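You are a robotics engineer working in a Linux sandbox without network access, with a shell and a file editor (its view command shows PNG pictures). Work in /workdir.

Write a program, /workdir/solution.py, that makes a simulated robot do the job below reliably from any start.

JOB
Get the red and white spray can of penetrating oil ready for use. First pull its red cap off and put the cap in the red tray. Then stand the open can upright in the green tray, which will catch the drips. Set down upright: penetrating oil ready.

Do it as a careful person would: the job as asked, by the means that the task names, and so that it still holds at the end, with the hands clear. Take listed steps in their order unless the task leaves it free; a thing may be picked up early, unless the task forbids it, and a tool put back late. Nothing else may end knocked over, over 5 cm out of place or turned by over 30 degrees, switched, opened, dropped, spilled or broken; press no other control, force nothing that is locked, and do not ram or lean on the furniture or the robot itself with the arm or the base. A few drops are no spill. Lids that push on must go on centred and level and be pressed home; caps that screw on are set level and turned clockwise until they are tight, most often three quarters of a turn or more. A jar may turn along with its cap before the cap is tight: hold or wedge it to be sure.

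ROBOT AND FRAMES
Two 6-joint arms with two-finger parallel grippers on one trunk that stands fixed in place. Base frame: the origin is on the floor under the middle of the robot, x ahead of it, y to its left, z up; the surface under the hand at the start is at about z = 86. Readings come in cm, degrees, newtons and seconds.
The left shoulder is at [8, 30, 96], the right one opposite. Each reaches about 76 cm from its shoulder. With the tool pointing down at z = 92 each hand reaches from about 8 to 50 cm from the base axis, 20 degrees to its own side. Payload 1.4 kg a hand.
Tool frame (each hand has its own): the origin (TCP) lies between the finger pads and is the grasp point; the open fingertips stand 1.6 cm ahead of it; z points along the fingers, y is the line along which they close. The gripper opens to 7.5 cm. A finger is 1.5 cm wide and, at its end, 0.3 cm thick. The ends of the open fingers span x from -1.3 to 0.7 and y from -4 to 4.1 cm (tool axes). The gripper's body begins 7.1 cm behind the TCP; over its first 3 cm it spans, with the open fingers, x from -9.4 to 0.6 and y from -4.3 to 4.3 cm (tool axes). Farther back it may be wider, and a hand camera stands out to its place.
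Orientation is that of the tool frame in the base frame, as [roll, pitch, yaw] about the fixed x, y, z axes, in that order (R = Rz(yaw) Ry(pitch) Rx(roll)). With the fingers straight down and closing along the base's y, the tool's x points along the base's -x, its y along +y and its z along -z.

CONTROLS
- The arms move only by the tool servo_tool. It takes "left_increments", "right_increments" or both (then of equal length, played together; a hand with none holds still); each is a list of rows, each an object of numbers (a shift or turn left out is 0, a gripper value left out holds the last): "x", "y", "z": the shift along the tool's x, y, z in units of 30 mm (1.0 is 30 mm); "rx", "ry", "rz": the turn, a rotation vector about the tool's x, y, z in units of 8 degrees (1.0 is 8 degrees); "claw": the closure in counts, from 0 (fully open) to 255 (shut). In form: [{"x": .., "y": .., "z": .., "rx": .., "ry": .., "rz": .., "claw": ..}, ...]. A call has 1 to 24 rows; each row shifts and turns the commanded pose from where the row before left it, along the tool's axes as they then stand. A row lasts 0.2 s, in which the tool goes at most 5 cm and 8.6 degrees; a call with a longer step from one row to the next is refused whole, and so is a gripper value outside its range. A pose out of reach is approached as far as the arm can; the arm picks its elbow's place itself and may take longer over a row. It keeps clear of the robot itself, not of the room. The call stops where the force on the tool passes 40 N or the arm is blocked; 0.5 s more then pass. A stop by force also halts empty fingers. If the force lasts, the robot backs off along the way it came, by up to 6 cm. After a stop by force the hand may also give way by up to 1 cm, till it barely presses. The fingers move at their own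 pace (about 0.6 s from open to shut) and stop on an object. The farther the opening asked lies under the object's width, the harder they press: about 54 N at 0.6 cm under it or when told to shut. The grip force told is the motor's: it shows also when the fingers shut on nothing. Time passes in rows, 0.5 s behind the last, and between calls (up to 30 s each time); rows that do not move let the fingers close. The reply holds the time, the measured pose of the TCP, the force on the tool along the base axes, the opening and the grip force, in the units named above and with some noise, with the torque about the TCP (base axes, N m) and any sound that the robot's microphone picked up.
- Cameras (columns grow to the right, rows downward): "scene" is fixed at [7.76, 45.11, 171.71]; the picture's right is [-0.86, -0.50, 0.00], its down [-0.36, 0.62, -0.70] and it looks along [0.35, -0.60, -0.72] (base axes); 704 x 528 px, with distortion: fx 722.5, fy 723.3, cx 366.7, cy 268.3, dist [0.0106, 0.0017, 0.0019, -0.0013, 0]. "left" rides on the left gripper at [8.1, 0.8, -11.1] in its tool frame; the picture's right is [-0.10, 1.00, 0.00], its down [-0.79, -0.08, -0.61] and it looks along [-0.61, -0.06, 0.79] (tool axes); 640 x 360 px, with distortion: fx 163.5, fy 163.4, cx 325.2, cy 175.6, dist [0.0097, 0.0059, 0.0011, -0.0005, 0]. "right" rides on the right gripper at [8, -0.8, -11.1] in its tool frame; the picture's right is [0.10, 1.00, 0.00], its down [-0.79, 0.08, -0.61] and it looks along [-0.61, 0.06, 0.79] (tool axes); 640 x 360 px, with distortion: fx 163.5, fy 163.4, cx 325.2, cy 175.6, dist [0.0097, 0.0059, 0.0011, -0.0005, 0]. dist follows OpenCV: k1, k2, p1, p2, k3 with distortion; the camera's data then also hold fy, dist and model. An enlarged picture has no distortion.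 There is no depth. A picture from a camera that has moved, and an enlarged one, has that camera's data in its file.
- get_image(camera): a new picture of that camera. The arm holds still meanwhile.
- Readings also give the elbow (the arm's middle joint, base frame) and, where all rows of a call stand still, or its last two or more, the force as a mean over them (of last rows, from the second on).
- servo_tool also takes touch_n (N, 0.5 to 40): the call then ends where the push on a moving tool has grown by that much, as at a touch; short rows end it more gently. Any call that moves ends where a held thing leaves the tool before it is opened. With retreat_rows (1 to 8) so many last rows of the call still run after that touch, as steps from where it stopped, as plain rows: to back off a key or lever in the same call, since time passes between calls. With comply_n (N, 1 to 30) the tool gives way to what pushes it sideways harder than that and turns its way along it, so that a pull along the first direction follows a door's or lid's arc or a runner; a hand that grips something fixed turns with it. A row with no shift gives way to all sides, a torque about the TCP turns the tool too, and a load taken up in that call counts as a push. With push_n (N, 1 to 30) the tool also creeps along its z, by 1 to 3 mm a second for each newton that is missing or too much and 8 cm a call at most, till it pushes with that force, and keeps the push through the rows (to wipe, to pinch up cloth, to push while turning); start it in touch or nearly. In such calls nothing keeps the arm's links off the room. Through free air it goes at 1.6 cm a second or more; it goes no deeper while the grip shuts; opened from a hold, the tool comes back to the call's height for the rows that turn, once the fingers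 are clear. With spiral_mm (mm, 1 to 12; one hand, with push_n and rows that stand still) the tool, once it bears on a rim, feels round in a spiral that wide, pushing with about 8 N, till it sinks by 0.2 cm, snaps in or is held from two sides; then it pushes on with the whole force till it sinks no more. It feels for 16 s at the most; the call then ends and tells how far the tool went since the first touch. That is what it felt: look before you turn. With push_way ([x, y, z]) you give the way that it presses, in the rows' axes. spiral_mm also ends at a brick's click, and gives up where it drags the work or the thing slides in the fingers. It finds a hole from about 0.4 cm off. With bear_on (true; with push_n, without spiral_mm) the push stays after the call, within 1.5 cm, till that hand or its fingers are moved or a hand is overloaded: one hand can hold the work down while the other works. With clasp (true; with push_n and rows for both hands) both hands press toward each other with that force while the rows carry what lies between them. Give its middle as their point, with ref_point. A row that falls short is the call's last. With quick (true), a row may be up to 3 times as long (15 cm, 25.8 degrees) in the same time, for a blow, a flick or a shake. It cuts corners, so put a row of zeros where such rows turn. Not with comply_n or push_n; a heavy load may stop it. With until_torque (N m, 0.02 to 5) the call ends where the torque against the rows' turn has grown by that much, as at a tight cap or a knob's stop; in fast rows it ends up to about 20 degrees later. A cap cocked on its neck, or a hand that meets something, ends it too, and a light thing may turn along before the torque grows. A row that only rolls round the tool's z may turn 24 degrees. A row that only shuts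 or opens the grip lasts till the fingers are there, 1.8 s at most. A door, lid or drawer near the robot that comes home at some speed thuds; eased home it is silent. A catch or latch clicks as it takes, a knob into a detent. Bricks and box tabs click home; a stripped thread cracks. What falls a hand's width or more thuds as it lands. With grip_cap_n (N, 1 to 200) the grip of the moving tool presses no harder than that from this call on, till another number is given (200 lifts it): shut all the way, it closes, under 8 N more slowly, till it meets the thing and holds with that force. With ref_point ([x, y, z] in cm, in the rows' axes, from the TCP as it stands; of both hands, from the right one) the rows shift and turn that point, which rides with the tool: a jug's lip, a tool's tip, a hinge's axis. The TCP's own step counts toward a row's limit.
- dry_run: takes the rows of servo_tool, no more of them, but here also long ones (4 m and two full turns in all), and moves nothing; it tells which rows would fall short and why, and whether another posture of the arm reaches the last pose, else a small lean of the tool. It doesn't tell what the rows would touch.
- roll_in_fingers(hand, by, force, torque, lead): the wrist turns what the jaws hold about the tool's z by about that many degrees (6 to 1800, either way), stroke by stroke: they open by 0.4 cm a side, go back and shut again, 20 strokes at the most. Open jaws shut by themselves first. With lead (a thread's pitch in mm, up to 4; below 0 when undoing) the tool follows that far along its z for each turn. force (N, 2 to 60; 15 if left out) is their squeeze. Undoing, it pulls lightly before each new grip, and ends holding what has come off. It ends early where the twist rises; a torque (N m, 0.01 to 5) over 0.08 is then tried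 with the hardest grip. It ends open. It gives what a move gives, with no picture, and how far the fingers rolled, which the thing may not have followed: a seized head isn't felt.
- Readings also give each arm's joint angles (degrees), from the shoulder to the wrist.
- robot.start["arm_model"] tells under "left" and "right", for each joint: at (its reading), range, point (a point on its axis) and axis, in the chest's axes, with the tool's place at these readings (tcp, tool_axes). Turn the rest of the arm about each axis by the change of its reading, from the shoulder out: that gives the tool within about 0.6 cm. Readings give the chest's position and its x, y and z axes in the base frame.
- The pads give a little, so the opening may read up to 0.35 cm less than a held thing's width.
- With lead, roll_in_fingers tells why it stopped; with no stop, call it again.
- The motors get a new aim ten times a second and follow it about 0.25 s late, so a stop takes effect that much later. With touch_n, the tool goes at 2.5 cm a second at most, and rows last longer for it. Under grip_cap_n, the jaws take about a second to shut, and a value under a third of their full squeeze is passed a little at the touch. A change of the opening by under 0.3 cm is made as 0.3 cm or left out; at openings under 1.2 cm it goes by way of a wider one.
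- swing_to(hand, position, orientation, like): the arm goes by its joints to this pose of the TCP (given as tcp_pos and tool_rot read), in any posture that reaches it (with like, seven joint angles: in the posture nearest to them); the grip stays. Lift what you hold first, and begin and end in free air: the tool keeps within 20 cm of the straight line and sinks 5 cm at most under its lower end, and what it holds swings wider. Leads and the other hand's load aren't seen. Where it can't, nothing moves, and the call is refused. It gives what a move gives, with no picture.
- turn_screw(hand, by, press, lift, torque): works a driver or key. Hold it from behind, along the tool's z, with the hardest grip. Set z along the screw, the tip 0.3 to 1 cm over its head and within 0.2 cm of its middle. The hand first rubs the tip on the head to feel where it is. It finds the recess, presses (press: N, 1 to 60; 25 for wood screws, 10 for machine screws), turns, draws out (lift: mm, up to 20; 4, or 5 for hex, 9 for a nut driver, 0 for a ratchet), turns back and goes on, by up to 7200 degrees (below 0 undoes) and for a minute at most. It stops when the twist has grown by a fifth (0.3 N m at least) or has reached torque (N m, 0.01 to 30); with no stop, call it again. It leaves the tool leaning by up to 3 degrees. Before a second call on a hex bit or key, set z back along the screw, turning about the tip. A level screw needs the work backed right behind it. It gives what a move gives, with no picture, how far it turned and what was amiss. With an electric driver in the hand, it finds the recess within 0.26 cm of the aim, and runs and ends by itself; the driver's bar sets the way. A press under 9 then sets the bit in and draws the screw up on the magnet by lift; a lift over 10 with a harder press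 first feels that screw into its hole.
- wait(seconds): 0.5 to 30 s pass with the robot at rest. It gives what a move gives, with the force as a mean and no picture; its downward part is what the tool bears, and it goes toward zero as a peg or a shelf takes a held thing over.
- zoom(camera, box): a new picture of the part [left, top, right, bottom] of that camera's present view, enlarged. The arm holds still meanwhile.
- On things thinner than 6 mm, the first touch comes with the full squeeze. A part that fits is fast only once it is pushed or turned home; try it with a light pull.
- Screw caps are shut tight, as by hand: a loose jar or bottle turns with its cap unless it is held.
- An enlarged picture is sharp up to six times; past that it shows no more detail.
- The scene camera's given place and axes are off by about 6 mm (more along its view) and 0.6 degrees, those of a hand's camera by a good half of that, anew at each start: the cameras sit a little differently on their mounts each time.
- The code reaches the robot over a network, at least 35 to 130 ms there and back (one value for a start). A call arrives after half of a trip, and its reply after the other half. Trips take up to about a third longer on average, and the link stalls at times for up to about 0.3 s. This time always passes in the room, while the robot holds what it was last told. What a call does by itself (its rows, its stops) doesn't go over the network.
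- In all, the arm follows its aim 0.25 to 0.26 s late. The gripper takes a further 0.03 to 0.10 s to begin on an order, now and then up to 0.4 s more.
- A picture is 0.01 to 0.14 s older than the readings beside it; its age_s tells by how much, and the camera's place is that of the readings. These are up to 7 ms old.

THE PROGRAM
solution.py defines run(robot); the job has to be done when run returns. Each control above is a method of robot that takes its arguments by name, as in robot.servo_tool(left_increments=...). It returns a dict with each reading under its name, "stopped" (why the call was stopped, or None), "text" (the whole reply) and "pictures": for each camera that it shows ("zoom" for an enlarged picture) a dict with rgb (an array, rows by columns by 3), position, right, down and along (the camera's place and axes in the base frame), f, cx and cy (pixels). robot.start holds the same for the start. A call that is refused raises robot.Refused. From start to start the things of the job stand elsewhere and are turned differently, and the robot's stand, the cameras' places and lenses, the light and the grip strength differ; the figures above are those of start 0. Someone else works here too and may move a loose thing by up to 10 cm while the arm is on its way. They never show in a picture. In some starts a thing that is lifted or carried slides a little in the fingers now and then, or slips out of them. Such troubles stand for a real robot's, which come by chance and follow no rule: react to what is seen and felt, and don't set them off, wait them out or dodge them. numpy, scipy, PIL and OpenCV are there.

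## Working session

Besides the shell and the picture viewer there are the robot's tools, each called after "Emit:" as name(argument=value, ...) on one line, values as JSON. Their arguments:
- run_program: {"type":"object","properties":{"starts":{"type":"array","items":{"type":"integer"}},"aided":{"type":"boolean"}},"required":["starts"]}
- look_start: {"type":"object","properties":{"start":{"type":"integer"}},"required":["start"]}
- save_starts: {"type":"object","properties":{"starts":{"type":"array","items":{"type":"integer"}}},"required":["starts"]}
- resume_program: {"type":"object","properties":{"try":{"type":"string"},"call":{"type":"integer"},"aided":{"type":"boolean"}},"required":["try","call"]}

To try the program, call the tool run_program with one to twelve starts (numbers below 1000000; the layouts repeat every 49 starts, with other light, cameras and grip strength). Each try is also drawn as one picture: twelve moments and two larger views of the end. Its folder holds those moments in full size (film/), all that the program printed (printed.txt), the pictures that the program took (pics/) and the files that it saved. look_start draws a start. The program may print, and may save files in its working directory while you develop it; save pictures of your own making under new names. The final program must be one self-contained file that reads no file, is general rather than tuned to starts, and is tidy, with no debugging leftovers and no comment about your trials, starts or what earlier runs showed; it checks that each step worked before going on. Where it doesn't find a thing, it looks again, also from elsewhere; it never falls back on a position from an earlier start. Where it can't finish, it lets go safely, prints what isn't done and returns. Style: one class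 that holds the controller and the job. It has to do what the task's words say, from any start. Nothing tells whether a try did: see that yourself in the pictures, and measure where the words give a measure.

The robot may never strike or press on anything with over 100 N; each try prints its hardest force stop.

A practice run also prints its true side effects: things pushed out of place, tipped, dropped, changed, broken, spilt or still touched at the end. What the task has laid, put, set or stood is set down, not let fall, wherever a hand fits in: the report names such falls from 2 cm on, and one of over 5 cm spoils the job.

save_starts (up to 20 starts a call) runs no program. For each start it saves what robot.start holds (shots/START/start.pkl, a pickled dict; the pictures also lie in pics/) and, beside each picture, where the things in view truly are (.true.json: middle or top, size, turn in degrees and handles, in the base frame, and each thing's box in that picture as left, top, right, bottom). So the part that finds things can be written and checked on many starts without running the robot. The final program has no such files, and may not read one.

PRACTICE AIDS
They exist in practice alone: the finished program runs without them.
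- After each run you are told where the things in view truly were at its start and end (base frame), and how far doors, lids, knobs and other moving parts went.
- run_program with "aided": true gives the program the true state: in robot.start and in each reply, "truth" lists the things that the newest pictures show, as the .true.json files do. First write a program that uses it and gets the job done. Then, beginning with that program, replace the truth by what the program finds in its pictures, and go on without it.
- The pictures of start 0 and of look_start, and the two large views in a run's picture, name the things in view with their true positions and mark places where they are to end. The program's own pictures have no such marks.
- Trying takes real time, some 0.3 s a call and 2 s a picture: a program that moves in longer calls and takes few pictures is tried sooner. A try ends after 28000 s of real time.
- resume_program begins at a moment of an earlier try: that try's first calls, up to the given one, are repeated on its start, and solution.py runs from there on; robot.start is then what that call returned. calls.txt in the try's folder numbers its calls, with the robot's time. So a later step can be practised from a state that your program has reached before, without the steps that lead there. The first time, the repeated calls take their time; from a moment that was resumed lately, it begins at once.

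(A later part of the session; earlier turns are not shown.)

View /workdir/v/m1.png

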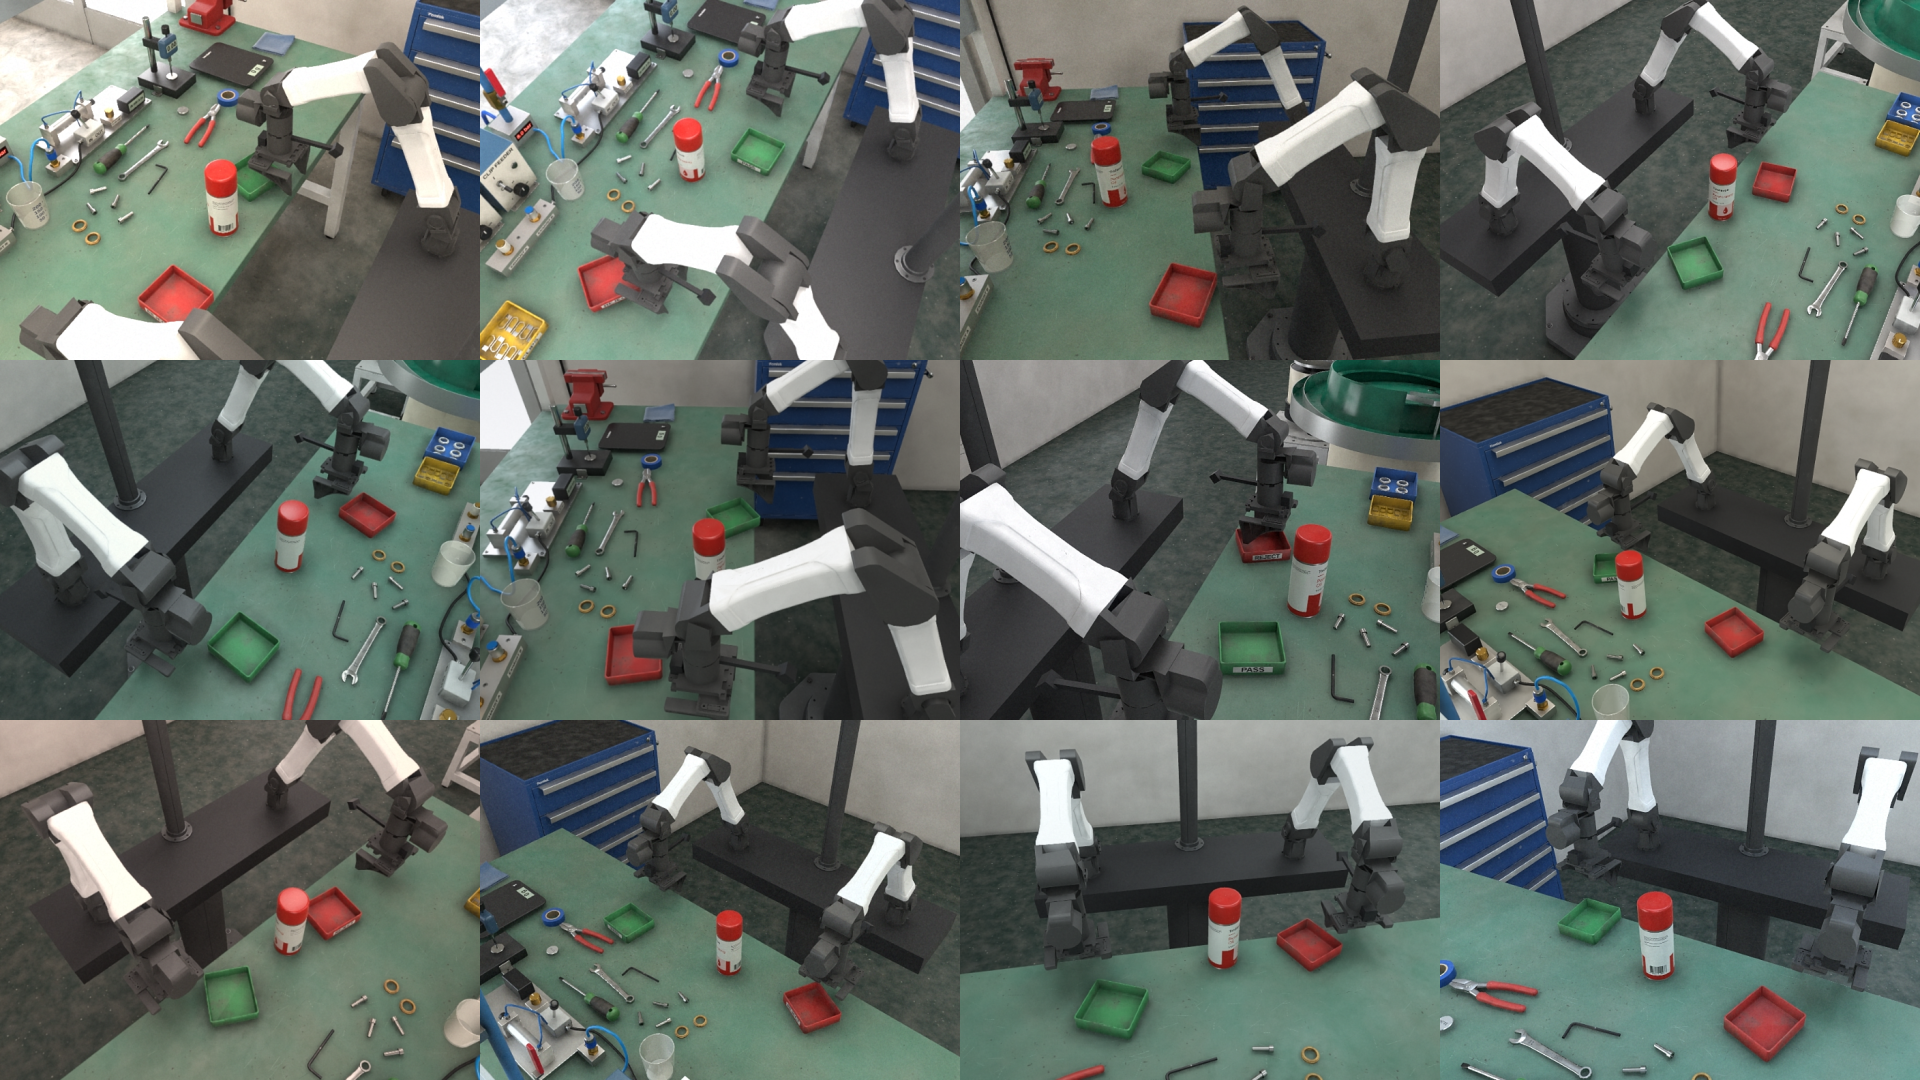

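```bash
cd /workdir; cat > kin.py <<'E'
import numpy as np,pickle
from scipy.spatial.transform import Rotation as Rot
from scipy.optimize import least_squares
class Arm:
    def __init__(s,start,hand):
        m=start['arm_model'][hand]; k=[0,1,3,4,5,6]
        s.at=np.array(m['at'])[k]; s.rng=np.array(m['range'])[k]
        s.pt=np.array(m['point'])[k]+start['chest position']; s.ax=np.array(m['axis'])[k]
        s.ax/=np.linalg.norm(s.ax,axis=1)[:,None]
        s.tcp=np.array(m['tcp'])+start['chest position']; s.R=Rot.from_matrix(np.array(m['tool_axes']).T).as_matrix()
    def fk(s,q,pts=False):
        R=np.eye(3);t=np.zeros(3);P=[]
        for i in range(6):
            P.append(R@s.pt[i]+t)
            Ri=Rot.from_rotvec(s.ax[i]*np.radians(q[i]-s.at[i])).as_matrix()
            t=t+R@(s.pt[i]-Ri@s.pt[i]); R=R@Ri
        if pts: return R@s.tcp+t,R@s.R,np.array(P)
        return R@s.tcp+t,R@s.R
    def ik(s,p,R,q0=None):
        q0=s.at if q0 is None else q0
        def f(q):
            a,B=s.fk(q); return np.r_[a-p,20*Rot.from_matrix(B@R.T).as_rotvec()]
        r=least_squares(f,np.clip(q0,s.rng[:,0]+.1,s.rng[:,1]-.1),bounds=(s.rng[:,0],s.rng[:,1]))
        return r.x,np.linalg.norm(r.fun)
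def ori(head,pitch):
    h,p=np.radians([head,pitch])
    z=np.array([np.cos(h)*np.cos(p),np.sin(h)*np.cos(p),-np.sin(p)]); y=np.array([-np.sin(h),np.cos(h),0])
    return np.c_[np.cross(y,z),y,z]
if __name__=='__main__':
    np.set_printoptions(precision=0,suppress=True,linewidth=200)
    d=pickle.load(open('shots/0/start.pkl','rb'))
    L,R=Arm(d,'left'),Arm(d,'right')
    for can in [(42,0),(43,-10),(53,12.5),(60,-12),(64.6,8.6),(63.5,-1.2),(52,0)]:
        print('can',can)
        hr=np.degrees(np.arctan2(can[1]+30,can[0]-6)); hl=np.degrees(np.arctan2(can[1]-30,can[0]-6))
        for dh in (0,20,40):
            o=f' dh{dh} R h{hr+dh:.0f}'
            for p in (20,):
                q,e=R.ik(np.r_[can,95],ori(hr+dh,p)); o+=f' {q} e{e:.1f}'
            o+=f' | L h{hl-dh:.0f}'
            for p in (30,45,60):
                q,e=L.ik(np.r_[can,104],ori(hl-dh,p)); o+=f' p{p} {q} e{e:.1f}'
            print(o)
E
python3 kin.py
cat > solution.py <<'E'
import numpy as np, cv2
from scipy.spatial.transform import Rotation as Rot
def ori(head,pitch):
    h,p=np.radians([head,pitch])
    z=np.array([np.cos(h)*np.cos(p),np.sin(h)*np.cos(p),-np.sin(p)]); y=np.array([-np.sin(h),np.cos(h),0])
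    return np.c_[np.cross(y,z),y,z]
def rpy(R): return Rot.from_matrix(R).as_euler('xyz',degrees=True).tolist()
def proj(c,p):
    d=np.array(p)-c['position']; z=d@c['along']
    return c['cx']+c['f']*(d@c['right'])/z, c['cy']+c['f']*(d@c['down'])/z
def run(robot):
    sc=robot.start['pictures']['scene']
    r=robot.servo_tool(left_increments=[{'z':-1}]*5,right_increments=[{'z':-1}]*5)
    print(r['text'], list(r['pictures']))
    for head,pitch,pos in [(90,0,[45,-8,112]),(0,0,[58,-20,112]),(45,20,[50,-15,112])]:
        try:
            r=robot.swing_to(hand='right',position=pos,orientation=rpy(ori(head,pitch)))
        except robot.Refused as e:
            print('refused',e); continue
        print(r['text'])
        u,v=proj(sc,np.array(pos)-8*ori(head,pitch)[:,2])
        z=robot.zoom(camera='scene',box=[int(u-150),int(v-110),int(u+150),int(v+110)])
        print(z['text'],{k:(v if k!='rgb' else v.shape) for k,v in z['pictures']['zoom'].items()})
    z=robot.zoom(camera='right',box=[220,120,430,270])
    print(z['text'],{k:(v if k!='rgb' else v.shape) for k,v in z['pictures']['zoom'].items()})
    r=robot.get_image(camera='right')
    print(r.keys())
    print(robot.dry_run(right_increments=[{'z':3},{'z':10}])['text'])
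E
```

```text
can (42, 0)
 dh0 R h40 [ 40.   7. 132. -30.  90.  -0.] e0.0 | L h-40 p30 [ 40.   3. 107.  10.  90.  -0.] e0.0 p45 [40. 13. 86. 37. 90. -0.] e0.0 p60 [40. 29. 57. 64. 90. -0.] e0.0
 dh20 R h60 [ 32.  10. 129. -26.  64. -10.] e0.0 | L h-60 p30 [ 33.   5. 104.  14.  67. -14.] e0.0 p45 [ 35.  15.  82.  40.  73. -18.] e0.0 p60 [ 38.  30.  54.  67.  79. -19.] e0.0
 dh40 R h80 [ 26.  16. 118. -12.  40. -25.] e0.0 | L h-80 p30 [ 28.  12.  93.  28.  47. -32.] e0.0 p45 [ 32.  22.  72.  53.  58. -38.] e0.0 p60 [ 36.  36.  44.  77.  70. -40.] e0.0
can (43, -10)
 dh0 R h28 [ 28.  -3. 143. -30.  90.  -0.] e0.0 | L h-47 p30 [47. 19. 87. 14. 90. -0.] e0.0 p45 [47. 32. 58. 44. 90. -0.] e0.0 p60 [47. 55. 14. 78. 90. -0.] e1.6
 dh20 R h48 [ 19.  -0. 140. -27.  62. -11.] e0.0 | L h-67 p30 [ 42.  22.  83.  18.  68. -13.] e0.0 p45 [ 44.  35.  53.  49.  74. -17.] e0.0 p60 [ 45.  55.  14.  79.  79. -19.] e1.9
 dh40 R h68 [ 12.   6. 129. -13.  39. -27.] e0.0 | L h-87 p30 [ 37.  30.  69.  33.  49. -31.] e0.0 p45 [ 41.  47.  31.  67.  59. -37.] e0.0 p60 [ 44.  55.  14.  82.  70. -38.] e2.8
can (53, 12.5)
 dh0 R h42 [ 42.  39.  85. -15.  90.  -0.] e0.0 | L h-20 p30 [20. 10. 99. 11. 90.  0.] e0.0 p45 [20. 21. 75. 39. 90.  0.] e0.0 p60 [20. 41. 37. 72. 90.  0.] e0.0
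 dh20 R h62 [ 37.  42.  81. -11.  66.  -9.] e0.0 | L h-40 p30 [ 14.  12.  96.  15.  68. -14.] e0.0 p45 [ 16.  23.  72.  43.  73. -17.] e0.0 p60 [ 19.  44.  31.  77.  79. -19.] e0.0
 dh40 R h82 [ 32.  50.  65.   5.  44. -22.] e0.0 | L h-60 p30 [ 10.  20.  84.  29.  48. -32.] e0.0 p45 [ 13.  30.  59.  56.  59. -37.] e0.0 p60 [ 17.  52.  16.  88.  70. -39.] e0.5
can (60, -12)
 dh0 R h18 [ 18.  27. 106. -23.  90.  -0.] e0.0 | L h-38 p30 [38. 64. 14. 40. 90.  0.] e1.2 p45 [38. 63. 14. 47. 90.  0.] e5.1 p60 [38. 62. 14. 54. 90.  0.] e9.1
 dh20 R h38 [ 12.  29. 102. -19.  65. -10.] e0.0 | L h-58 p30 [ 34.  64.  14.  40.  70. -11.] e1.9 p45 [ 35.  63.  14.  48.  75. -14.] e5.6 p60 [ 37.  62.  14.  55.  80. -16.] e9.4
 dh40 R h58 [  7.  35.  90.  -5.  43. -23.] e0.0 | L h-78 p30 [ 31.  66.  14.  41.  52. -23.] e3.8 p45 [ 33.  64.  14.  50.  61. -28.] e7.0 p60 [ 35.  62.  14.  57.  71. -33.] e10.2
can (64.6, 8.6)
 dh0 R h33 [33. 57. 54. -1. 90. -0.] e0.0 | L h-20 p30 [20. 40. 56. 24. 90.  0.] e0.0 p45 [20. 59. 14. 58. 90.  0.] e1.7 p60 [20. 59. 14. 65. 90.  0.] e5.8
 dh20 R h53 [29. 61. 46.  5. 67. -9.] e0.0 | L h-40 p30 [ 15.  43.  49.  30.  69. -13.] e0.0 p45 [ 17.  59.  14.  59.  74. -16.] e2.2 p60 [ 19.  59.  14.  65.  80. -17.] e6.1
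 dh40 R h73 [ 25.  77.  14.  26.  46. -20.] e1.0 | L h-60 p30 [ 12.  62.  14.  54.  50. -29.] e0.5 p45 [ 14.  60.  14.  62.  60. -32.] e3.7 p60 [ 17.  59.  14.  68.  70. -35.] e6.9
can (63.5, -1.2)
 dh0 R h27 [ 27.  41.  82. -13.  90.  -0.] e0.0 | L h-28 p30 [28. 52. 35. 33. 90.  0.] e0.0 p45 [28. 61. 14. 53. 90.  0.] e3.4 p60 [28. 61. 14. 59. 90.  0.] e7.4
 dh20 R h47 [21. 44. 77. -9. 66. -9.] e0.0 | L h-48 p30 [ 24.  62.  14.  46.  69. -13.] e0.1 p45 [ 26.  61.  14.  54.  74. -15.] e3.9 p60 [ 27.  61.  14.  60.  80. -17.] e7.7
 dh40 R h67 [ 17.  52.  60.   7.  44. -22.] e0.0 | L h-68 p30 [ 21.  64.  14.  47.  51. -26.] e2.1 p45 [ 23.  62.  14.  56.  61. -30.] e5.3 p60 [ 26.  61.  14.  62.  70. -34.] e8.6
can (52, 0)
 dh0 R h33 [ 33.  23. 112. -25.  90.  -0.] e0.0 | L h-33 p30 [33. 20. 86. 14. 90.  0.] e0.0 p45 [33. 33. 56. 45. 90.  0.] e0.0 p60 [33. 55. 14. 77. 90.  0.] e1.8
 dh20 R h53 [ 26.  25. 108. -21.  65. -10.] e0.0 | L h-53 p30 [ 28.  23.  82.  18.  68. -13.] e0.0 p45 [ 30.  36.  51.  50.  74. -17.] e0.0 p60 [ 31.  55.  14.  78.  79. -18.] e2.1
 dh40 R h73 [ 21.  31.  97.  -7.  43. -23.] e0.0 | L h-73 p30 [ 23.  31.  67.  34.  49. -31.] e0.0 p45 [ 27.  50.  25.  70.  59. -37.] e0.0 p60 [ 30.  55.  14.  81.  70. -37.] e3.0
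```

Emit:
run_program(starts=[10], aided=true)

```text
start 10: the program ran to its end; ended at 6 s after 10 calls; force stops 0; side effects: none; picture: runs/003_start10/film.png
truly, at the start (base frame, cm): penetrating oil can middle [45.2, 0.3, 94.1], turned 146.0 degrees; reject tray top [45.2, 20.1, 86.4], turned -154.0 degrees; good tray top [55.7, -23.3, 86.4], turned -114.0 degrees; red reject tray middle [45.2, 20.1, 87.5], turned -154.0 degrees; green pass tray middle [55.7, -23.3, 87.5], turned -114.0 degrees; pliers middle [70.3, -33.2, 86.8], turned -80.0 degrees; lid middle [45.2, 0.3, 101.3], turned 146.0 degrees; hex key middle [71.0, -10.0, 86.2], turned -82.0 degrees; insulating tape middle [72.0, -46.0, 86.9], turned -90.0 degrees; scorched ring middle [71.0, 11.0, 86.3], turned -90.0 degrees; yellow clip tray middle [75.0, 47.0, 87.5], turned -90.0 degrees; socket screw middle [68.5, 2.9, 86.5], turned -102.0 degrees; spanner middle [77.0, -14.0, 86.4], turned -94.0 degrees; steel setting disc middle [80.0, -35.0, 86.5], turned -90.0 degrees; scorched ring middle [76.0, 9.8, 86.3], turned -90.0 degrees; spring clip middle [78.6, 49.7, 86.6], turned -88.0 degrees
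truly, at the end (base frame, cm): penetrating oil can middle [45.2, 0.3, 94.1], turned 146.0 degrees; reject tray top [45.2, 20.1, 86.4], turned -154.0 degrees; good tray top [55.7, -23.3, 86.4], turned -114.0 degrees; lid middle [45.2, 0.3, 101.3], turned 146.0 degrees; red reject tray middle [45.2, 20.1, 87.5], turned -154.0 degrees; green pass tray middle [55.7, -23.3, 87.5], turned -114.0 degrees; hex key middle [71.0, -10.0, 86.2], turned -82.0 degrees; socket screw middle [68.5, 2.9, 86.5], turned -102.0 degrees; pliers middle [70.3, -33.2, 86.8], turned -80.0 degrees; spanner middle [77.0, -14.0, 86.4], turned -94.0 degrees; socket screw middle [73.7, 0.4, 86.5], turned -66.0 degrees; scorched ring middle [71.0, 11.0, 86.3], turned -90.0 degrees; socket screw middle [79.7, -0.3, 86.5], turned -123.0 degrees; socket screw middle [77.2, 4.8, 86.5], turned -21.0 degrees; flat screwdriver middle [84.0, -15.0, 87.5], turned -87.0 degrees; yellow clip tray middle [75.0, 47.0, 87.5], turned -90.0 degrees
023, 'rgb': (525, 704, 3)}
time: 4.6
left_tcp_pos: [39.83, 30.32, 101.08]
left_tool_rot: [179.6, 1.0, 180.0]
left_contact_force: [-2.9, 0.5, -0.6]
left_moment: [-0.01, -0.02, -0.02]
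left_finger_gap: 7.5
left_grasp_force: 0.1
left_joint angles: [-0.3, 24.9, 0.0, 66.8, 87.3, 90.4, -0.3]
left_elbow: [19.1, 30.07, 119.9]
right_tcp_pos: [58.27, -19.98, 111.63]
right_tool_rot: [-153.5, 89.5, -153.7]
right_contact_force: [6.7, 1.4, 3.2]
right_moment: [0.0, 0.1, 0.01]
right_finger_gap: 7.5
right_grasp_force: 0.2
right_joint angles: [15.8, 6.9, 0.0, 110.6, -27.0, 105.9, -0.1]
right_elbow: [10.99, -28.61, 122.2]
chest position: [-0.02, 0.02, 96.0]
chest axes: [[1.0, 0.0, 0.0], [0.0, 1.0, 0.0], [0.0, 0.0, 1.0]]
2.35 times; it has an f, cx and cy of its own {'position': array([110.58, -15.06, 155.99]), 'right': array([0.1741, 0.9847, 0.    ]), 'down': array([ 0.6149, -0.1087, -0.7811]), 'along': array([-0.7692,  0.136 , -0.6244]), 'f': 1494.6, 'cx': 665.4, 'cy': 312.5, 'age_s': 0.047, 'rgb': (525, 704, 3)}
time: 5.8
left_tcp_pos: [39.84, 30.31, 101.08]
left_tool_rot: [179.6, 1.0, 179.9]
left_contact_force: [-2.6, -0.2, -1.4]
left_moment: [0.0, -0.07, -0.04]
left_finger_gap: 7.5
left_grasp_force: 0.1
left_joint angles: [-0.3, 25.0, 0.0, 66.8, 87.3, 90.4, -0.3]
left_elbow: [19.1, 30.07, 119.9]
right_tcp_pos: [50.15, -14.89, 111.28]
right_tool_rot: [178.2, 69.3, -136.8]
right_contact_force: [2.1, 0.9, -1.5]
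right_moment: [0.0, -0.08, -0.06]
right_finger_gap: 7.5
right_grasp_force: 0.1
right_joint angles: [8.6, 1.8, 0.0, 97.4, 16.0, 56.1, -14.0]
right_elbow: [8.79, -29.61, 122.4]
chest position: [-0.02, 0.02, 96.0]
chest axes: [[1.0, 0.0, 0.0], [0.0, 1.0, 0.0], [0.0, 0.0, 1.0]]
2.35 times; it has an f, cx and cy of its own {'position': array([110.58, -15.06, 155.99]), 'right': array([0.1741, 0.9847, 0.    ]), 'down': array([ 0.6149, -0.1087, -0.7811]), 'along': array([-0.7692,  0.136 , -0.6244]), 'f': 1494.6, 'cx': 679.6, 'cy': 416.1, 'age_s': 0.046, 'rgb': (525, 704, 3)}
2.40 times; it has an f, cx and cy of its own {'position': array([ 41.31, -24.81, 107.63]), 'right': array([-0.726 ,  0.683 , -0.0789]), 'down': array([-0.2559, -0.1619,  0.9531]), 'along': array([0.6382, 0.7122, 0.2924]), 'f': 391.7, 'cx': 320.1, 'cy': 133.3, 'age_s': 0.041, 'rgb': (358, 640, 3)}
dict_keys(['stopped', 'text', 'taken', 'truth', 'pictures'])
right hand would fall short: row 2 (row 2: the arm is stretched; short by 11.9 cm and 0.0 degrees; no clear posture reaches the last pose from here)
```

```bash
cd /workdir; ls runs/003_start10 runs/003_start10/*/; cat runs/003_start10/calls.txt; head -c 3000 runs/003_start10/printed.txt
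```

```text
runs/003_start10:
calls.txt
film
film.png
pics
printed.txt
solution.py

runs/003_start10/film/:
00_0s.png
01_0s.png
02_0s.png
03_6s.png
04_6s.png
05_6s.png
06_6s.png
07_6s.png
08_6s.png
09_6s.png
10_6s.png
11_6s.png

runs/003_start10/pics/:
000_left.json
000_left.png
000_right.json
000_right.png
000_scene.json
000_scene.png
003_zoom.json
003_zoom.png
005_zoom.json
005_zoom.png
008_zoom.json
008_zoom.png
009_zoom.json
009_zoom.png
010_right.json
010_right.png
1 1.6 s servo_tool
2 3.1 s swing_to
3 3.2 s zoom
4 4.6 s swing_to
5 4.7 s zoom
6 5.8 s swing_to
7 5.9 s zoom
8 6.0 s zoom
9 6.0 s get_image
10 6.1 s dry_run
time: 1.6
left_tcp_pos: [39.83, 30.32, 101.07]
left_tool_rot: [179.6, 1.0, 180.0]
left_contact_force: [-2.4, 0.3, -2.3]
left_moment: [-0.02, -0.07, 0.01]
left_finger_gap: 7.5
left_grasp_force: 0.1
left_joint angles: [-0.3, 24.9, 0.0, 66.8, 87.2, 90.4, -0.3]
left_elbow: [19.1, 30.07, 119.9]
left hand out of reach, approached as far as the arm can: row 5 (row 5: joint 4 at its end (1 is at the shoulder); short by 2.6 cm and 0.0 degrees)
right_tcp_pos: [39.64, -29.8, 100.99]
right_tool_rot: [179.7, 0.6, -179.7]
right_contact_force: [-0.1, 0.8, -0.9]
right_moment: [0.02, -0.01, -0.04]
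right_finger_gap: 7.5
right_grasp_force: 0.1
right_joint angles: [0.2, 24.9, 0.0, 67.2, 87.4, 89.7, -0.1]
right_elbow: [19.09, -30.0, 120.01]
right hand out of reach, approached as far as the arm can: row 5 (row 5: joint 4 at its end (1 is at the shoulder); short by 2.2 cm and 0.0 degrees)
left joints allow a turn about the tool's z of: [120.0, -120.0]
right joints allow a turn about the tool's z of: [120.0, -120.0]
chest position: [-0.02, 0.02, 96.0]
chest axes: [[1.0, 0.0, 0.0], [0.0, 1.0, 0.0], [0.0, 0.0, 1.0]] []
time: 3.1
left_tcp_pos: [39.83, 30.32, 101.07]
left_tool_rot: [179.6, 1.0, 180.0]
left_contact_force: [-2.9, 1.2, -1.6]
left_moment: [-0.02, -0.04, -0.04]
left_finger_gap: 7.5
left_grasp_force: 0.0
left_joint angles: [-0.3, 24.9, 0.0, 66.8, 87.3, 90.4, -0.3]
left_elbow: [19.1, 30.07, 119.9]
right_tcp_pos: [45.24, -8.04, 111.92]
right_tool_rot: [52.2, 89.9, 142.1]
right_contact_force: [2.1, 0.5, 2.3]
right_moment: [-0.02, 0.1, -0.08]
right_finger_gap: 7.5
right_grasp_force: 0.0
right_joint angles: [7.8, 12.2, 0.0, 104.3, -27.2, 7.9, 0.8]
right_elbow: [13.5, -29.0, 121.79]
chest position: [-0.02, 0.02, 96.0]
chest axes: [[1.0, 0.0, 0.0], [0.0, 1.0, 0.0], [0.0, 0.0, 1.0]]
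2.35 times; it has an f, cx and cy of its own {'position': array([110.58, -15.06, 155.99]), 'right': array([0.1741, 0.9847, 0.    ]), 'down': array([ 0.6149, -0.1087, -0.7811]), 'along': array([-0.7692,  0.136 , -0.6244]), 'f': 1493.0, 'cx': 590.1, 'cy': 376.0, 'age_s': 0.023, 'rgb': (525, 704, 3)}
time: 4.6
left_tcp_pos: [39.83, 30.32, 101.08]
left_tool_rot: [179.6, 1.0, 180.0]
left_contact_force: [-2.9, 0.5, -0.6]
left_moment: [-0.01, -0.02, -0.02]
left_finger_gap: 7.5
left_grasp_force: 0.1
left_joint angles: [-0.3, 24.9, 0.0, 66.8, 87.3, 90.4, -0.3]
left_elbow: [19.1, 30.07, 119.9]
right_tcp_pos: [58.27, -19.98, 111.63]
right_tool_rot: [-153.5, 89.5, -153.7]
right_contact_force: [6.7, 1.4, 3.2]
right_moment: [0.0, 0.1, 0.01]
right_finger_gap: 7.5
right_grasp_force: 0.2
right_joint angles: [15.8, 6.9, 0.0, 110.6, -27.0, 105.9, -0.1]
right_elbow: [10.99, -28.61, 122.2]
chest position: [-0.02, 0.02, 96.0]
chest axes: [[1.0, 0.0, 0.0], [0.0, 1.0, 0.0], [0.0, 0.0, 1.0]]
2.35 times; it has an f
```

View /workdir/runs/003_start10/film.png

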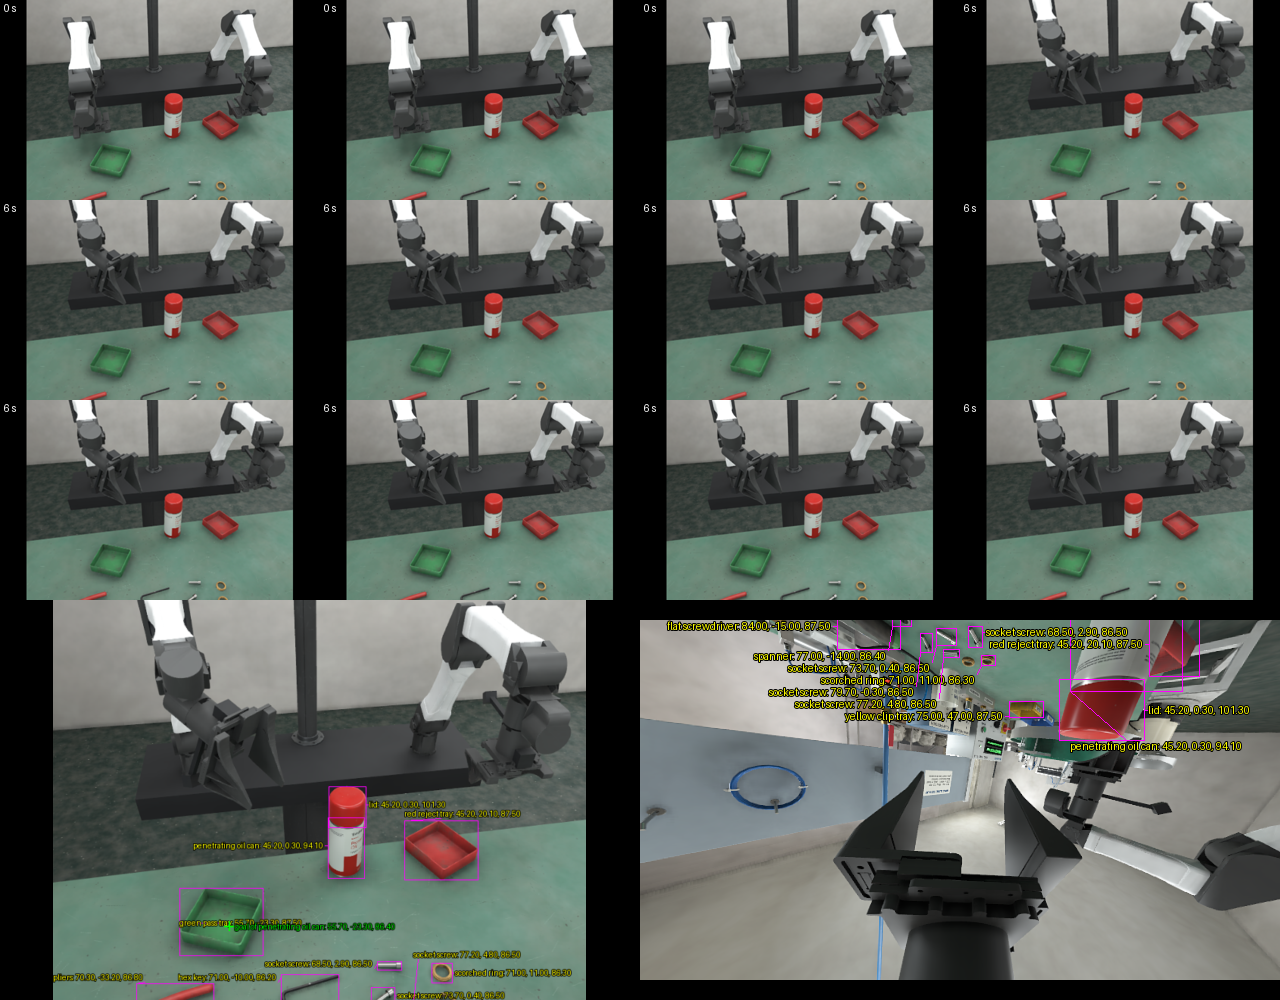

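```bash
cd /workdir; python3 - <<'E'
import cv2,numpy as np
p='runs/003_start10/pics/'
g=lambda n:(255*(cv2.imread(p+n)/255.)**0.6).astype(np.uint8)
a=[g('003_zoom.png'),g('005_zoom.png'),g('008_zoom.png'),cv2.copyMakeBorder(g('009_zoom.png'),0,167,0,64,0)]
cv2.imwrite('v/a.png',np.vstack([np.hstack(a[:2]),np.hstack(a[2:])]))
E
```

```text
(no output)
```

View /workdir/v/a.png

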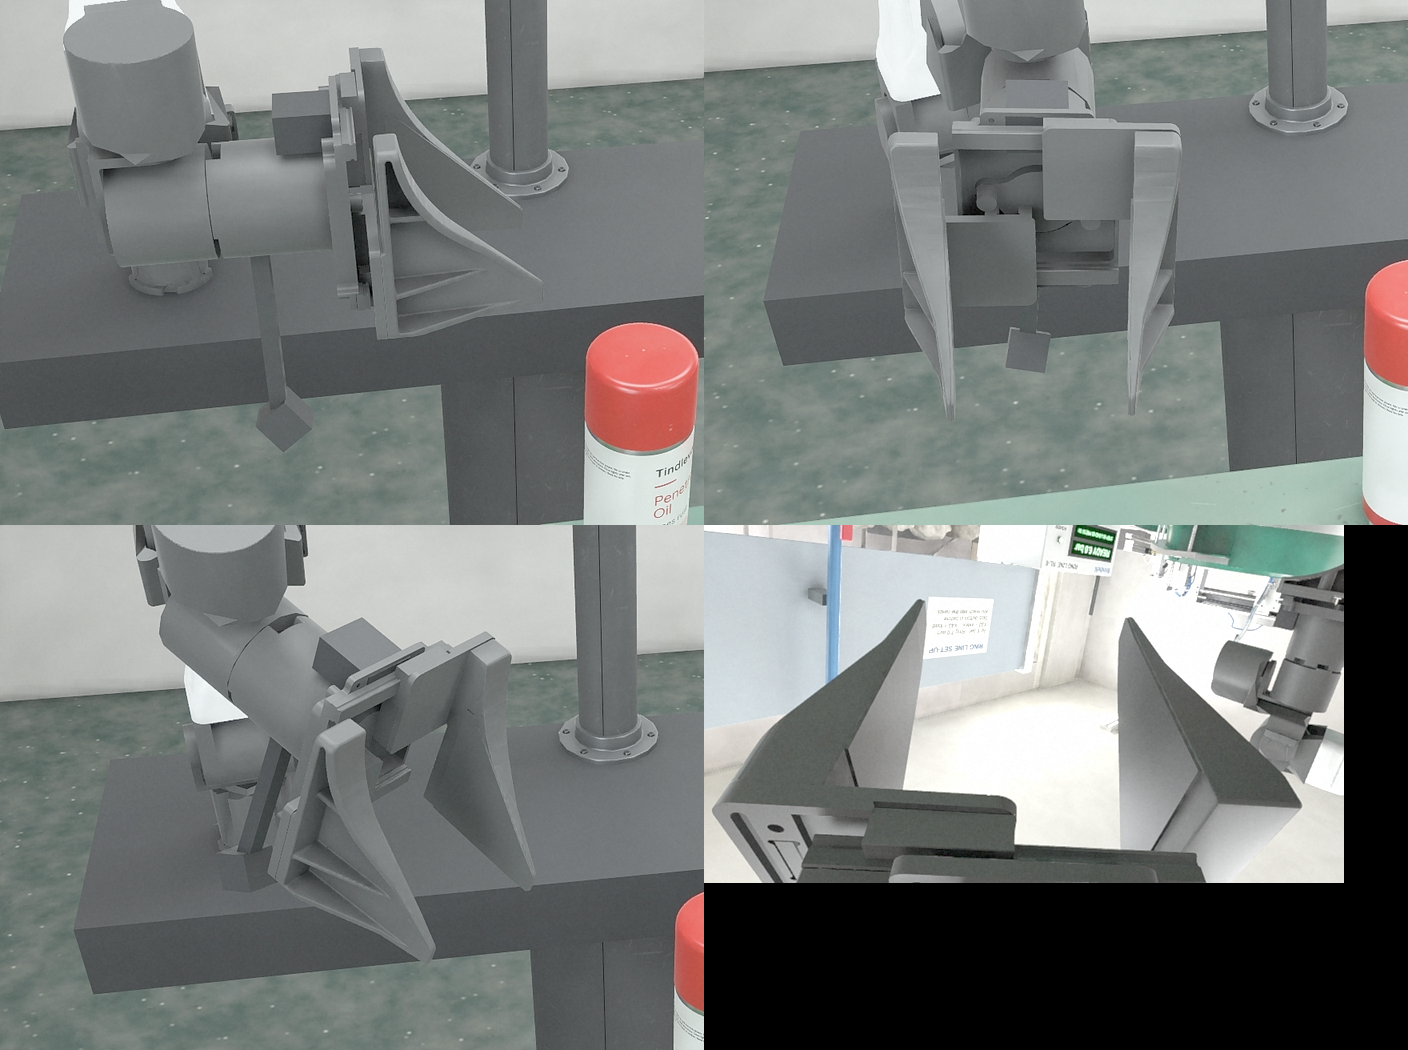

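```bash
cd /workdir; cat > exp_base.py <<'E'
import numpy as np, cv2, pickle, warnings
from scipy.spatial.transform import Rotation as Rot
np.set_printoptions(precision=2,suppress=True,linewidth=200)
def ori(head,pitch):
    h,p=np.radians([head,pitch])
    z=np.array([np.cos(h)*np.cos(p),np.sin(h)*np.cos(p),-np.sin(p)]); y=np.array([-np.sin(h),np.cos(h),0])
    return np.c_[np.cross(y,z),y,z]
def proj(c,p):
    d=np.array(p)-c['position']; z=d@c['along']
    return c['cx']+c['f']*(d@c['right'])/z, c['cy']+c['f']*(d@c['down'])/z
class X:
    def __init__(s,robot):
        s.r=robot; s.last=robot.start; s.aim={h:s.pose(h) for h in('left','right')}; s.log=[]
        s.truth={t['name']:t for t in robot.start['truth']} if 'truth' in robot.start else {}
        s.sc=robot.start['pictures']['scene']
    def pose(s,h):
        return np.array(s.last[h+'_tcp_pos']),Rot.from_euler('xyz',s.last[h+'_tool_rot'],degrees=True).as_matrix()
    def rep(s,h,tag):
        p,R=s.pose(h); a,A=s.aim[h]; L=s.last
        ex=[l for l in L['text'].split('\n') if not l.startswith(('time','left_','right_','chest','left joints','right joints'))]
        print(f"{tag} t{L['time']} {h[0]} p{p} e{p-a} r{Rot.from_matrix(A.T@R).as_rotvec(degrees=True).round(1)} F{np.array(L[h+'_contact_force']).round(0)} gap{L[h+'_finger_gap']} g{L[h+'_grasp_force']}",L['stopped'] or '',ex or '')
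    def go(s,h,p,R=None,v=12,claw=None,hold=0,tag='',**kw):
        p0,R0=s.aim[h]; p=np.array(p,float); R=R0 if R is None else R
        rv=Rot.from_matrix(R0.T@R).as_rotvec()
        n=max(1,int(np.ceil(max(np.linalg.norm(p-p0)/(v*.2),np.degrees(np.linalg.norm(rv))/7))))
        rows=[]
        for i in range(n):
            Ri=R0@Rot.from_rotvec(rv*i/n).as_matrix()
            d=Ri.T@(p-p0)/n/3; w=np.degrees(rv)/n/8
            rows.append(dict(zip(['x','y','z','rx','ry','rz'],map(float,np.r_[d,w]))))
        rows+=[{'x':0.0} for _ in range(hold)]
        if claw is not None: rows[0]['claw']=claw
        for i in range(0,len(rows),24):
            s.last=s.r.servo_tool(**{h+'_increments':rows[i:i+24]},**kw)
        s.aim[h]=(p,R); s.rep(h,tag)
    def by(s,h,d,**kw): s.go(h,s.aim[h][0]+d,**kw)
    def pic(s,cam,tag,box=None):
        r=s.r.zoom(camera=cam,box=box) if box else s.r.get_image(camera=cam)
        s.truth.update({t['name']:t for t in r.get('truth',[])})
        c=list(r['pictures'].values())[0]
        s.log.append(dict(tag=tag,cam=cam,pic=c,truth=r.get('truth'),read={k:v for k,v in s.last.items() if k not in('pictures','truth')}))
        pickle.dump(s.log,open('log.pkl','wb'))
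        return c
    def near(s,p,tag,w=110):
        u,v=proj(s.sc,p); u=int(np.clip(u,w,704-w)); v=int(np.clip(v,w*.75,528-w*.75))
        s.pic('scene',tag,[u-w,int(v-w*.75),u+w,int(v+w*.75)])
    def show(s):
        for n in('penetrating oil can','lid'): print('   ',n,s.truth[n]['centre'],s.truth[n]['tilt'])
E
cat exp_base.py > solution.py; cat >> solution.py <<'E'
def run(robot):
    x=X(robot); T=x.truth
    can=np.array(T['penetrating oil can']['centre'][:2]); red=np.array(T['red reject tray']['centre'][:2]); green=np.array(T['green pass tray']['centre'][:2])
    for h,sg in(('right',-1),('left',1)):
        x.by(h,[0,0,9],tag='up')
        x.go(h,[28,sg*30,104],ori(0,45),v=20,tag='home')
    x.pic('scene','home')
    for i in range(3): x.by('right',[0,0,0],tag='zero')
    R=ori(60,15); d=np.array([.5,.866,0]); g=np.r_[can,95.0]+d*0.3
    x.go('right',g-d*12+[0,0,4],R,tag='pre'); x.pic('right','pre12')
    x.go('right',g-d*7,R,tag='pre'); x.pic('right','pre7')
    x.by('right',g-d*7-x.pose('right')[0],tag='corr')
    x.by('right',d*7,v=6,tag='in'); x.pic('right','in'); x.near(g,'in'); x.show()
    x.by('right',[0,0,0],claw=255,tag='shut'); x.pic('right','shut'); x.near(g,'shut'); x.show()
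    for i in range(3): x.by('right',[0,0,-.5],hold=3,tag='press')
    L=ori(-62,38); e=np.array([np.cos(np.radians(62)),-np.sin(np.radians(62)),0]); c=np.r_[can,101.7]
    x.go('left',c-e*12+[0,0,5],L,tag='pre'); x.pic('left','pre12')
    x.go('left',c-e*7+[0,0,1],L,tag='pre'); x.pic('left','pre7')
    x.by('left',c-e*7+[0,0,1]-x.pose('left')[0],tag='corr')
    x.by('left',e*7-[0,0,1],v=6,tag='in'); x.pic('left','in'); x.near(c,'in'); x.show()
    x.by('left',[0,0,0],claw=255,grip_cap_n=30,hold=5,tag='shut'); x.pic('left','shut');x.near(c,'shut'); x.show()
    for i in range(10):
        x.by('left',[0,0,.8],hold=3,tag='pull'); x.rep('right','    ')
    x.pic('left','pulled'); x.pic('right','pulled'); x.near(c,'pulled'); x.show()
    hd=np.degrees(np.arctan2(red[1]-30,red[0]-6))
    x.go('left',np.r_[red,100],ori(hd,38),tag='overred'); x.pic('left','overred')
    x.go('left',np.r_[red,92],tag='overred'); x.pic('left','overred2')
    for i in range(7): x.by('left',[0,0,-.5],hold=2,tag='down')
    x.near(np.r_[red,88],'capdown'); x.show()
    x.by('left',[0,0,0],claw=0,tag='open'); x.by('left',[-3,0,10],tag='up');x.pic('left','capleft'); x.go('left',[28,30,104],ori(0,45),tag='home')
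    x.by('right',[0,0,6.5],tag='lift'); x.pic('right','lift')
    hd=np.degrees(np.arctan2(green[1]+30,green[0]-6))
    x.go('right',np.r_[green,100],ori(hd,15),tag='overgreen'); x.pic('right','overgreen'); x.near(np.r_[green,92],'overgreen'); x.show()
    x.by('right',[0,0,-3],tag='down')
    for i in range(5): x.by('right',[0,0,-.5],hold=2,tag='down')
    x.by('right',[0,0,0],claw=0,tag='open'); x.by('right',[-10*np.cos(np.radians(hd)),-10*np.sin(np.radians(hd)),3],tag='back');x.pic('right','end');x.near(np.r_[green,92],'end'); x.show()
E
```

```text
(no output)
```

Emit:
run_program(starts=[10], aided=true)

```text
start 10: the program ran to its end; ended at 79 s after 77 calls; force stops 0; side effects: lube tipped; picture: runs/004_start10/film.png
truly, at the start (base frame, cm): penetrating oil can middle [45.2, 0.3, 94.1], turned 146.0 degrees; reject tray top [45.2, 20.1, 86.4], turned -154.0 degrees; good tray top [55.7, -23.3, 86.4], turned -114.0 degrees; red reject tray middle [45.2, 20.1, 87.5], turned -154.0 degrees; green pass tray middle [55.7, -23.3, 87.5], turned -114.0 degrees; pliers middle [70.3, -33.2, 86.8], turned -80.0 degrees; lid middle [45.2, 0.3, 101.3], turned 146.0 degrees; hex key middle [71.0, -10.0, 86.2], turned -82.0 degrees; insulating tape middle [72.0, -46.0, 86.9], turned -90.0 degrees; scorched ring middle [71.0, 11.0, 86.3], turned -90.0 degrees; yellow clip tray middle [75.0, 47.0, 87.5], turned -90.0 degrees; socket screw middle [68.5, 2.9, 86.5], turned -102.0 degrees; spanner middle [77.0, -14.0, 86.4], turned -94.0 degrees; steel setting disc middle [80.0, -35.0, 86.5], turned -90.0 degrees; scorched ring middle [76.0, 9.8, 86.3], turned -90.0 degrees; spring clip middle [78.6, 49.7, 86.6], turned -88.0 degrees
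truly, at the end (base frame, cm): penetrating oil can middle [59.3, -27.4, 91.9], turned 70.0 degrees; reject tray top [44.8, 23.1, 86.4], turned -160.0 degrees; good tray top [57.0, -25.6, 86.4], turned -119.0 degrees; green pass tray middle [57.0, -25.6, 87.5], turned -119.0 degrees; lid middle [65.3, -30.8, 93.9], turned 70.0 degrees; pliers middle [70.3, -33.2, 86.8], turned -83.0 degrees; red reject tray middle [44.8, 23.1, 87.5], turned -160.0 degrees; hex key middle [71.0, -10.0, 86.2], turned -82.0 degrees; insulating tape middle [72.0, -46.0, 86.9], turned -90.0 degrees; spanner middle [77.0, -14.0, 86.4], turned -94.0 degrees; steel setting disc middle [80.0, -35.0, 86.5], turned -90.0 degrees; socket screw middle [68.5, 2.9, 86.5], turned -102.0 degrees; socket screw middle [73.7, 0.4, 86.5], turned -66.0 degrees; flat screwdriver middle [84.0, -15.0, 87.5], turned -87.0 degrees; socket screw middle [79.7, -0.3, 86.5], turned -123.0 degrees
truly, parts that move: hand valve lever turns from -20 (shut) to 20 (open) degrees: -20 at the start, -20 to -20 on the way, -20 at the end
p[ 44.02  21.97 100.33] e[-1.18  1.87  0.33] r[-3.3  3.6  1.2] F[ 6. -2.  3.] gap0.0 g0.1  
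overred t50.7 l p[43.82 22.77 92.92] e[-1.38  2.67  0.92] r[-4.   2.8  0.6] F[ 0. -1.  3.] gap0.0 g0.0  
down t52.0 l p[43.73 22.74 92.32] e[-1.47  2.64  0.82] r[-4.   3.   0.6] F[2. 0. 2.] gap0.0 g0.1  
down t53.2 l p[43.7  22.78 91.86] e[-1.5   2.68  0.86] r[-4.   2.9  0.6] F[-1. -1.  2.] gap0.0 g0.0  
down t54.4 l p[43.56 22.8  91.32] e[-1.64  2.7   0.82] r[-4.   3.   0.6] F[ 1. -1.  1.] gap0.0 g0.0  
down t55.6 l p[43.54 22.82 90.88] e[-1.66  2.72  0.88] r[-4.   2.9  0.6] F[ 1. -1.  2.] gap0.0 g0.1  
down t56.8 l p[43.54 22.86 90.31] e[-1.66  2.76  0.81] r[-4.   2.9  0.6] F[-0.  1.  2.] gap0.0 g0.1  
down t58.0 l p[43.55 22.85 89.86] e[-1.65  2.75  0.86] r[-4.   2.8  0.6] F[-0. -1.  3.] gap0.0 g0.2  
down t59.2 l p[43.58 22.81 89.34] e[-1.62  2.71  0.84] r[-4.   2.9  0.6] F[-0.  0.  2.] gap0.0 g0.0  
    penetrating oil can [48.1, -1.3, 94.3] 4
    lid [47.8, -1.0, 101.5] 4
open t60.5 l p[43.7  22.76 89.45] e[-1.5   2.66  0.95] r[-4.   2.3  0.6] F[-1. -0.  1.] gap7.5 g0.1  
up t62.0 l p[40.73 22.13 98.5 ] e[-1.47  2.03  0.  ] r[-3.7  3.7  0.9] F[ 0.  2. -4.] gap7.5 g0.1  
home t64.3 l p[ 26.56  30.9  105.41] e[-1.44  0.9   1.41] r[-4.6  2.5  0.8] F[ 1. -1. -2.] gap7.5 g0.0  
lift t65.5 r p[46.56 -1.33 98.63] e[ 0.84 -2.06 -1.51] r[4.  2.7 3.5] F[-1. -1. -7.] gap6.53 g50.2  
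overgreen t68.4 r p[ 54.34 -25.68  98.78] e[-1.36 -2.38 -1.22] r[3.5 3.2 2.2] F[-1.  0. -2.] gap6.53 g49.8  
    penetrating oil can [54.0, -25.7, 97.5] 6
    lid [54.7, -25.3, 104.7] 6
down t69.7 r p[ 55.47 -25.54  98.4 ] e[-0.23 -2.24  1.4 ] r[ 3.4 -1.   2.2] F[-2.  0.  2.] gap6.53 g49.9  
down t70.8 r p[ 55.57 -25.5   98.34] e[-0.13 -2.2   1.84] r[ 3.4 -1.9  2.3] F[-1. -0.  2.] gap6.53 g49.5  
down t72.0 r p[ 55.73 -25.39  98.31] e[ 0.03 -2.09  2.31] r[ 3.3 -2.8  2.4] F[-2.  0.  3.] gap6.53 g49.3  
down t73.2 r p[ 55.82 -25.36  98.26] e[ 0.12 -2.06  2.76] r[ 3.3 -3.8  2.4] F[-1. -1.  4.] gap6.53 g49.2  
down t74.4 r p[ 55.99 -25.32  98.22] e[ 0.29 -2.02  3.22] r[ 3.2 -4.5  2.6] F[-2. -0.  4.] gap6.53 g49.9  
down t75.6 r p[ 56.14 -25.28  98.19] e[ 0.44 -1.98  3.69] r[ 3.3 -5.3  2.6] F[-2. -1.  5.] gap6.5 g49.6  
open t76.6 r p[ 56.09 -25.41  97.25] e[ 0.39 -2.11  2.75] r[ 3.6 -4.1  2.6] F[1. 0. 2.] gap7.5 g0.0  
back t78.2 r p[ 46.01 -26.15  98.85] e[ 0.22 -1.51  1.35] r[ 3.7 -2.7  2.5] F[4. 0. 0.] gap7.5 g0.1  
    penetrating oil can [59.3, -27.4, 91.9] 73
    lid [65.3, -30.8, 93.9] 73
```

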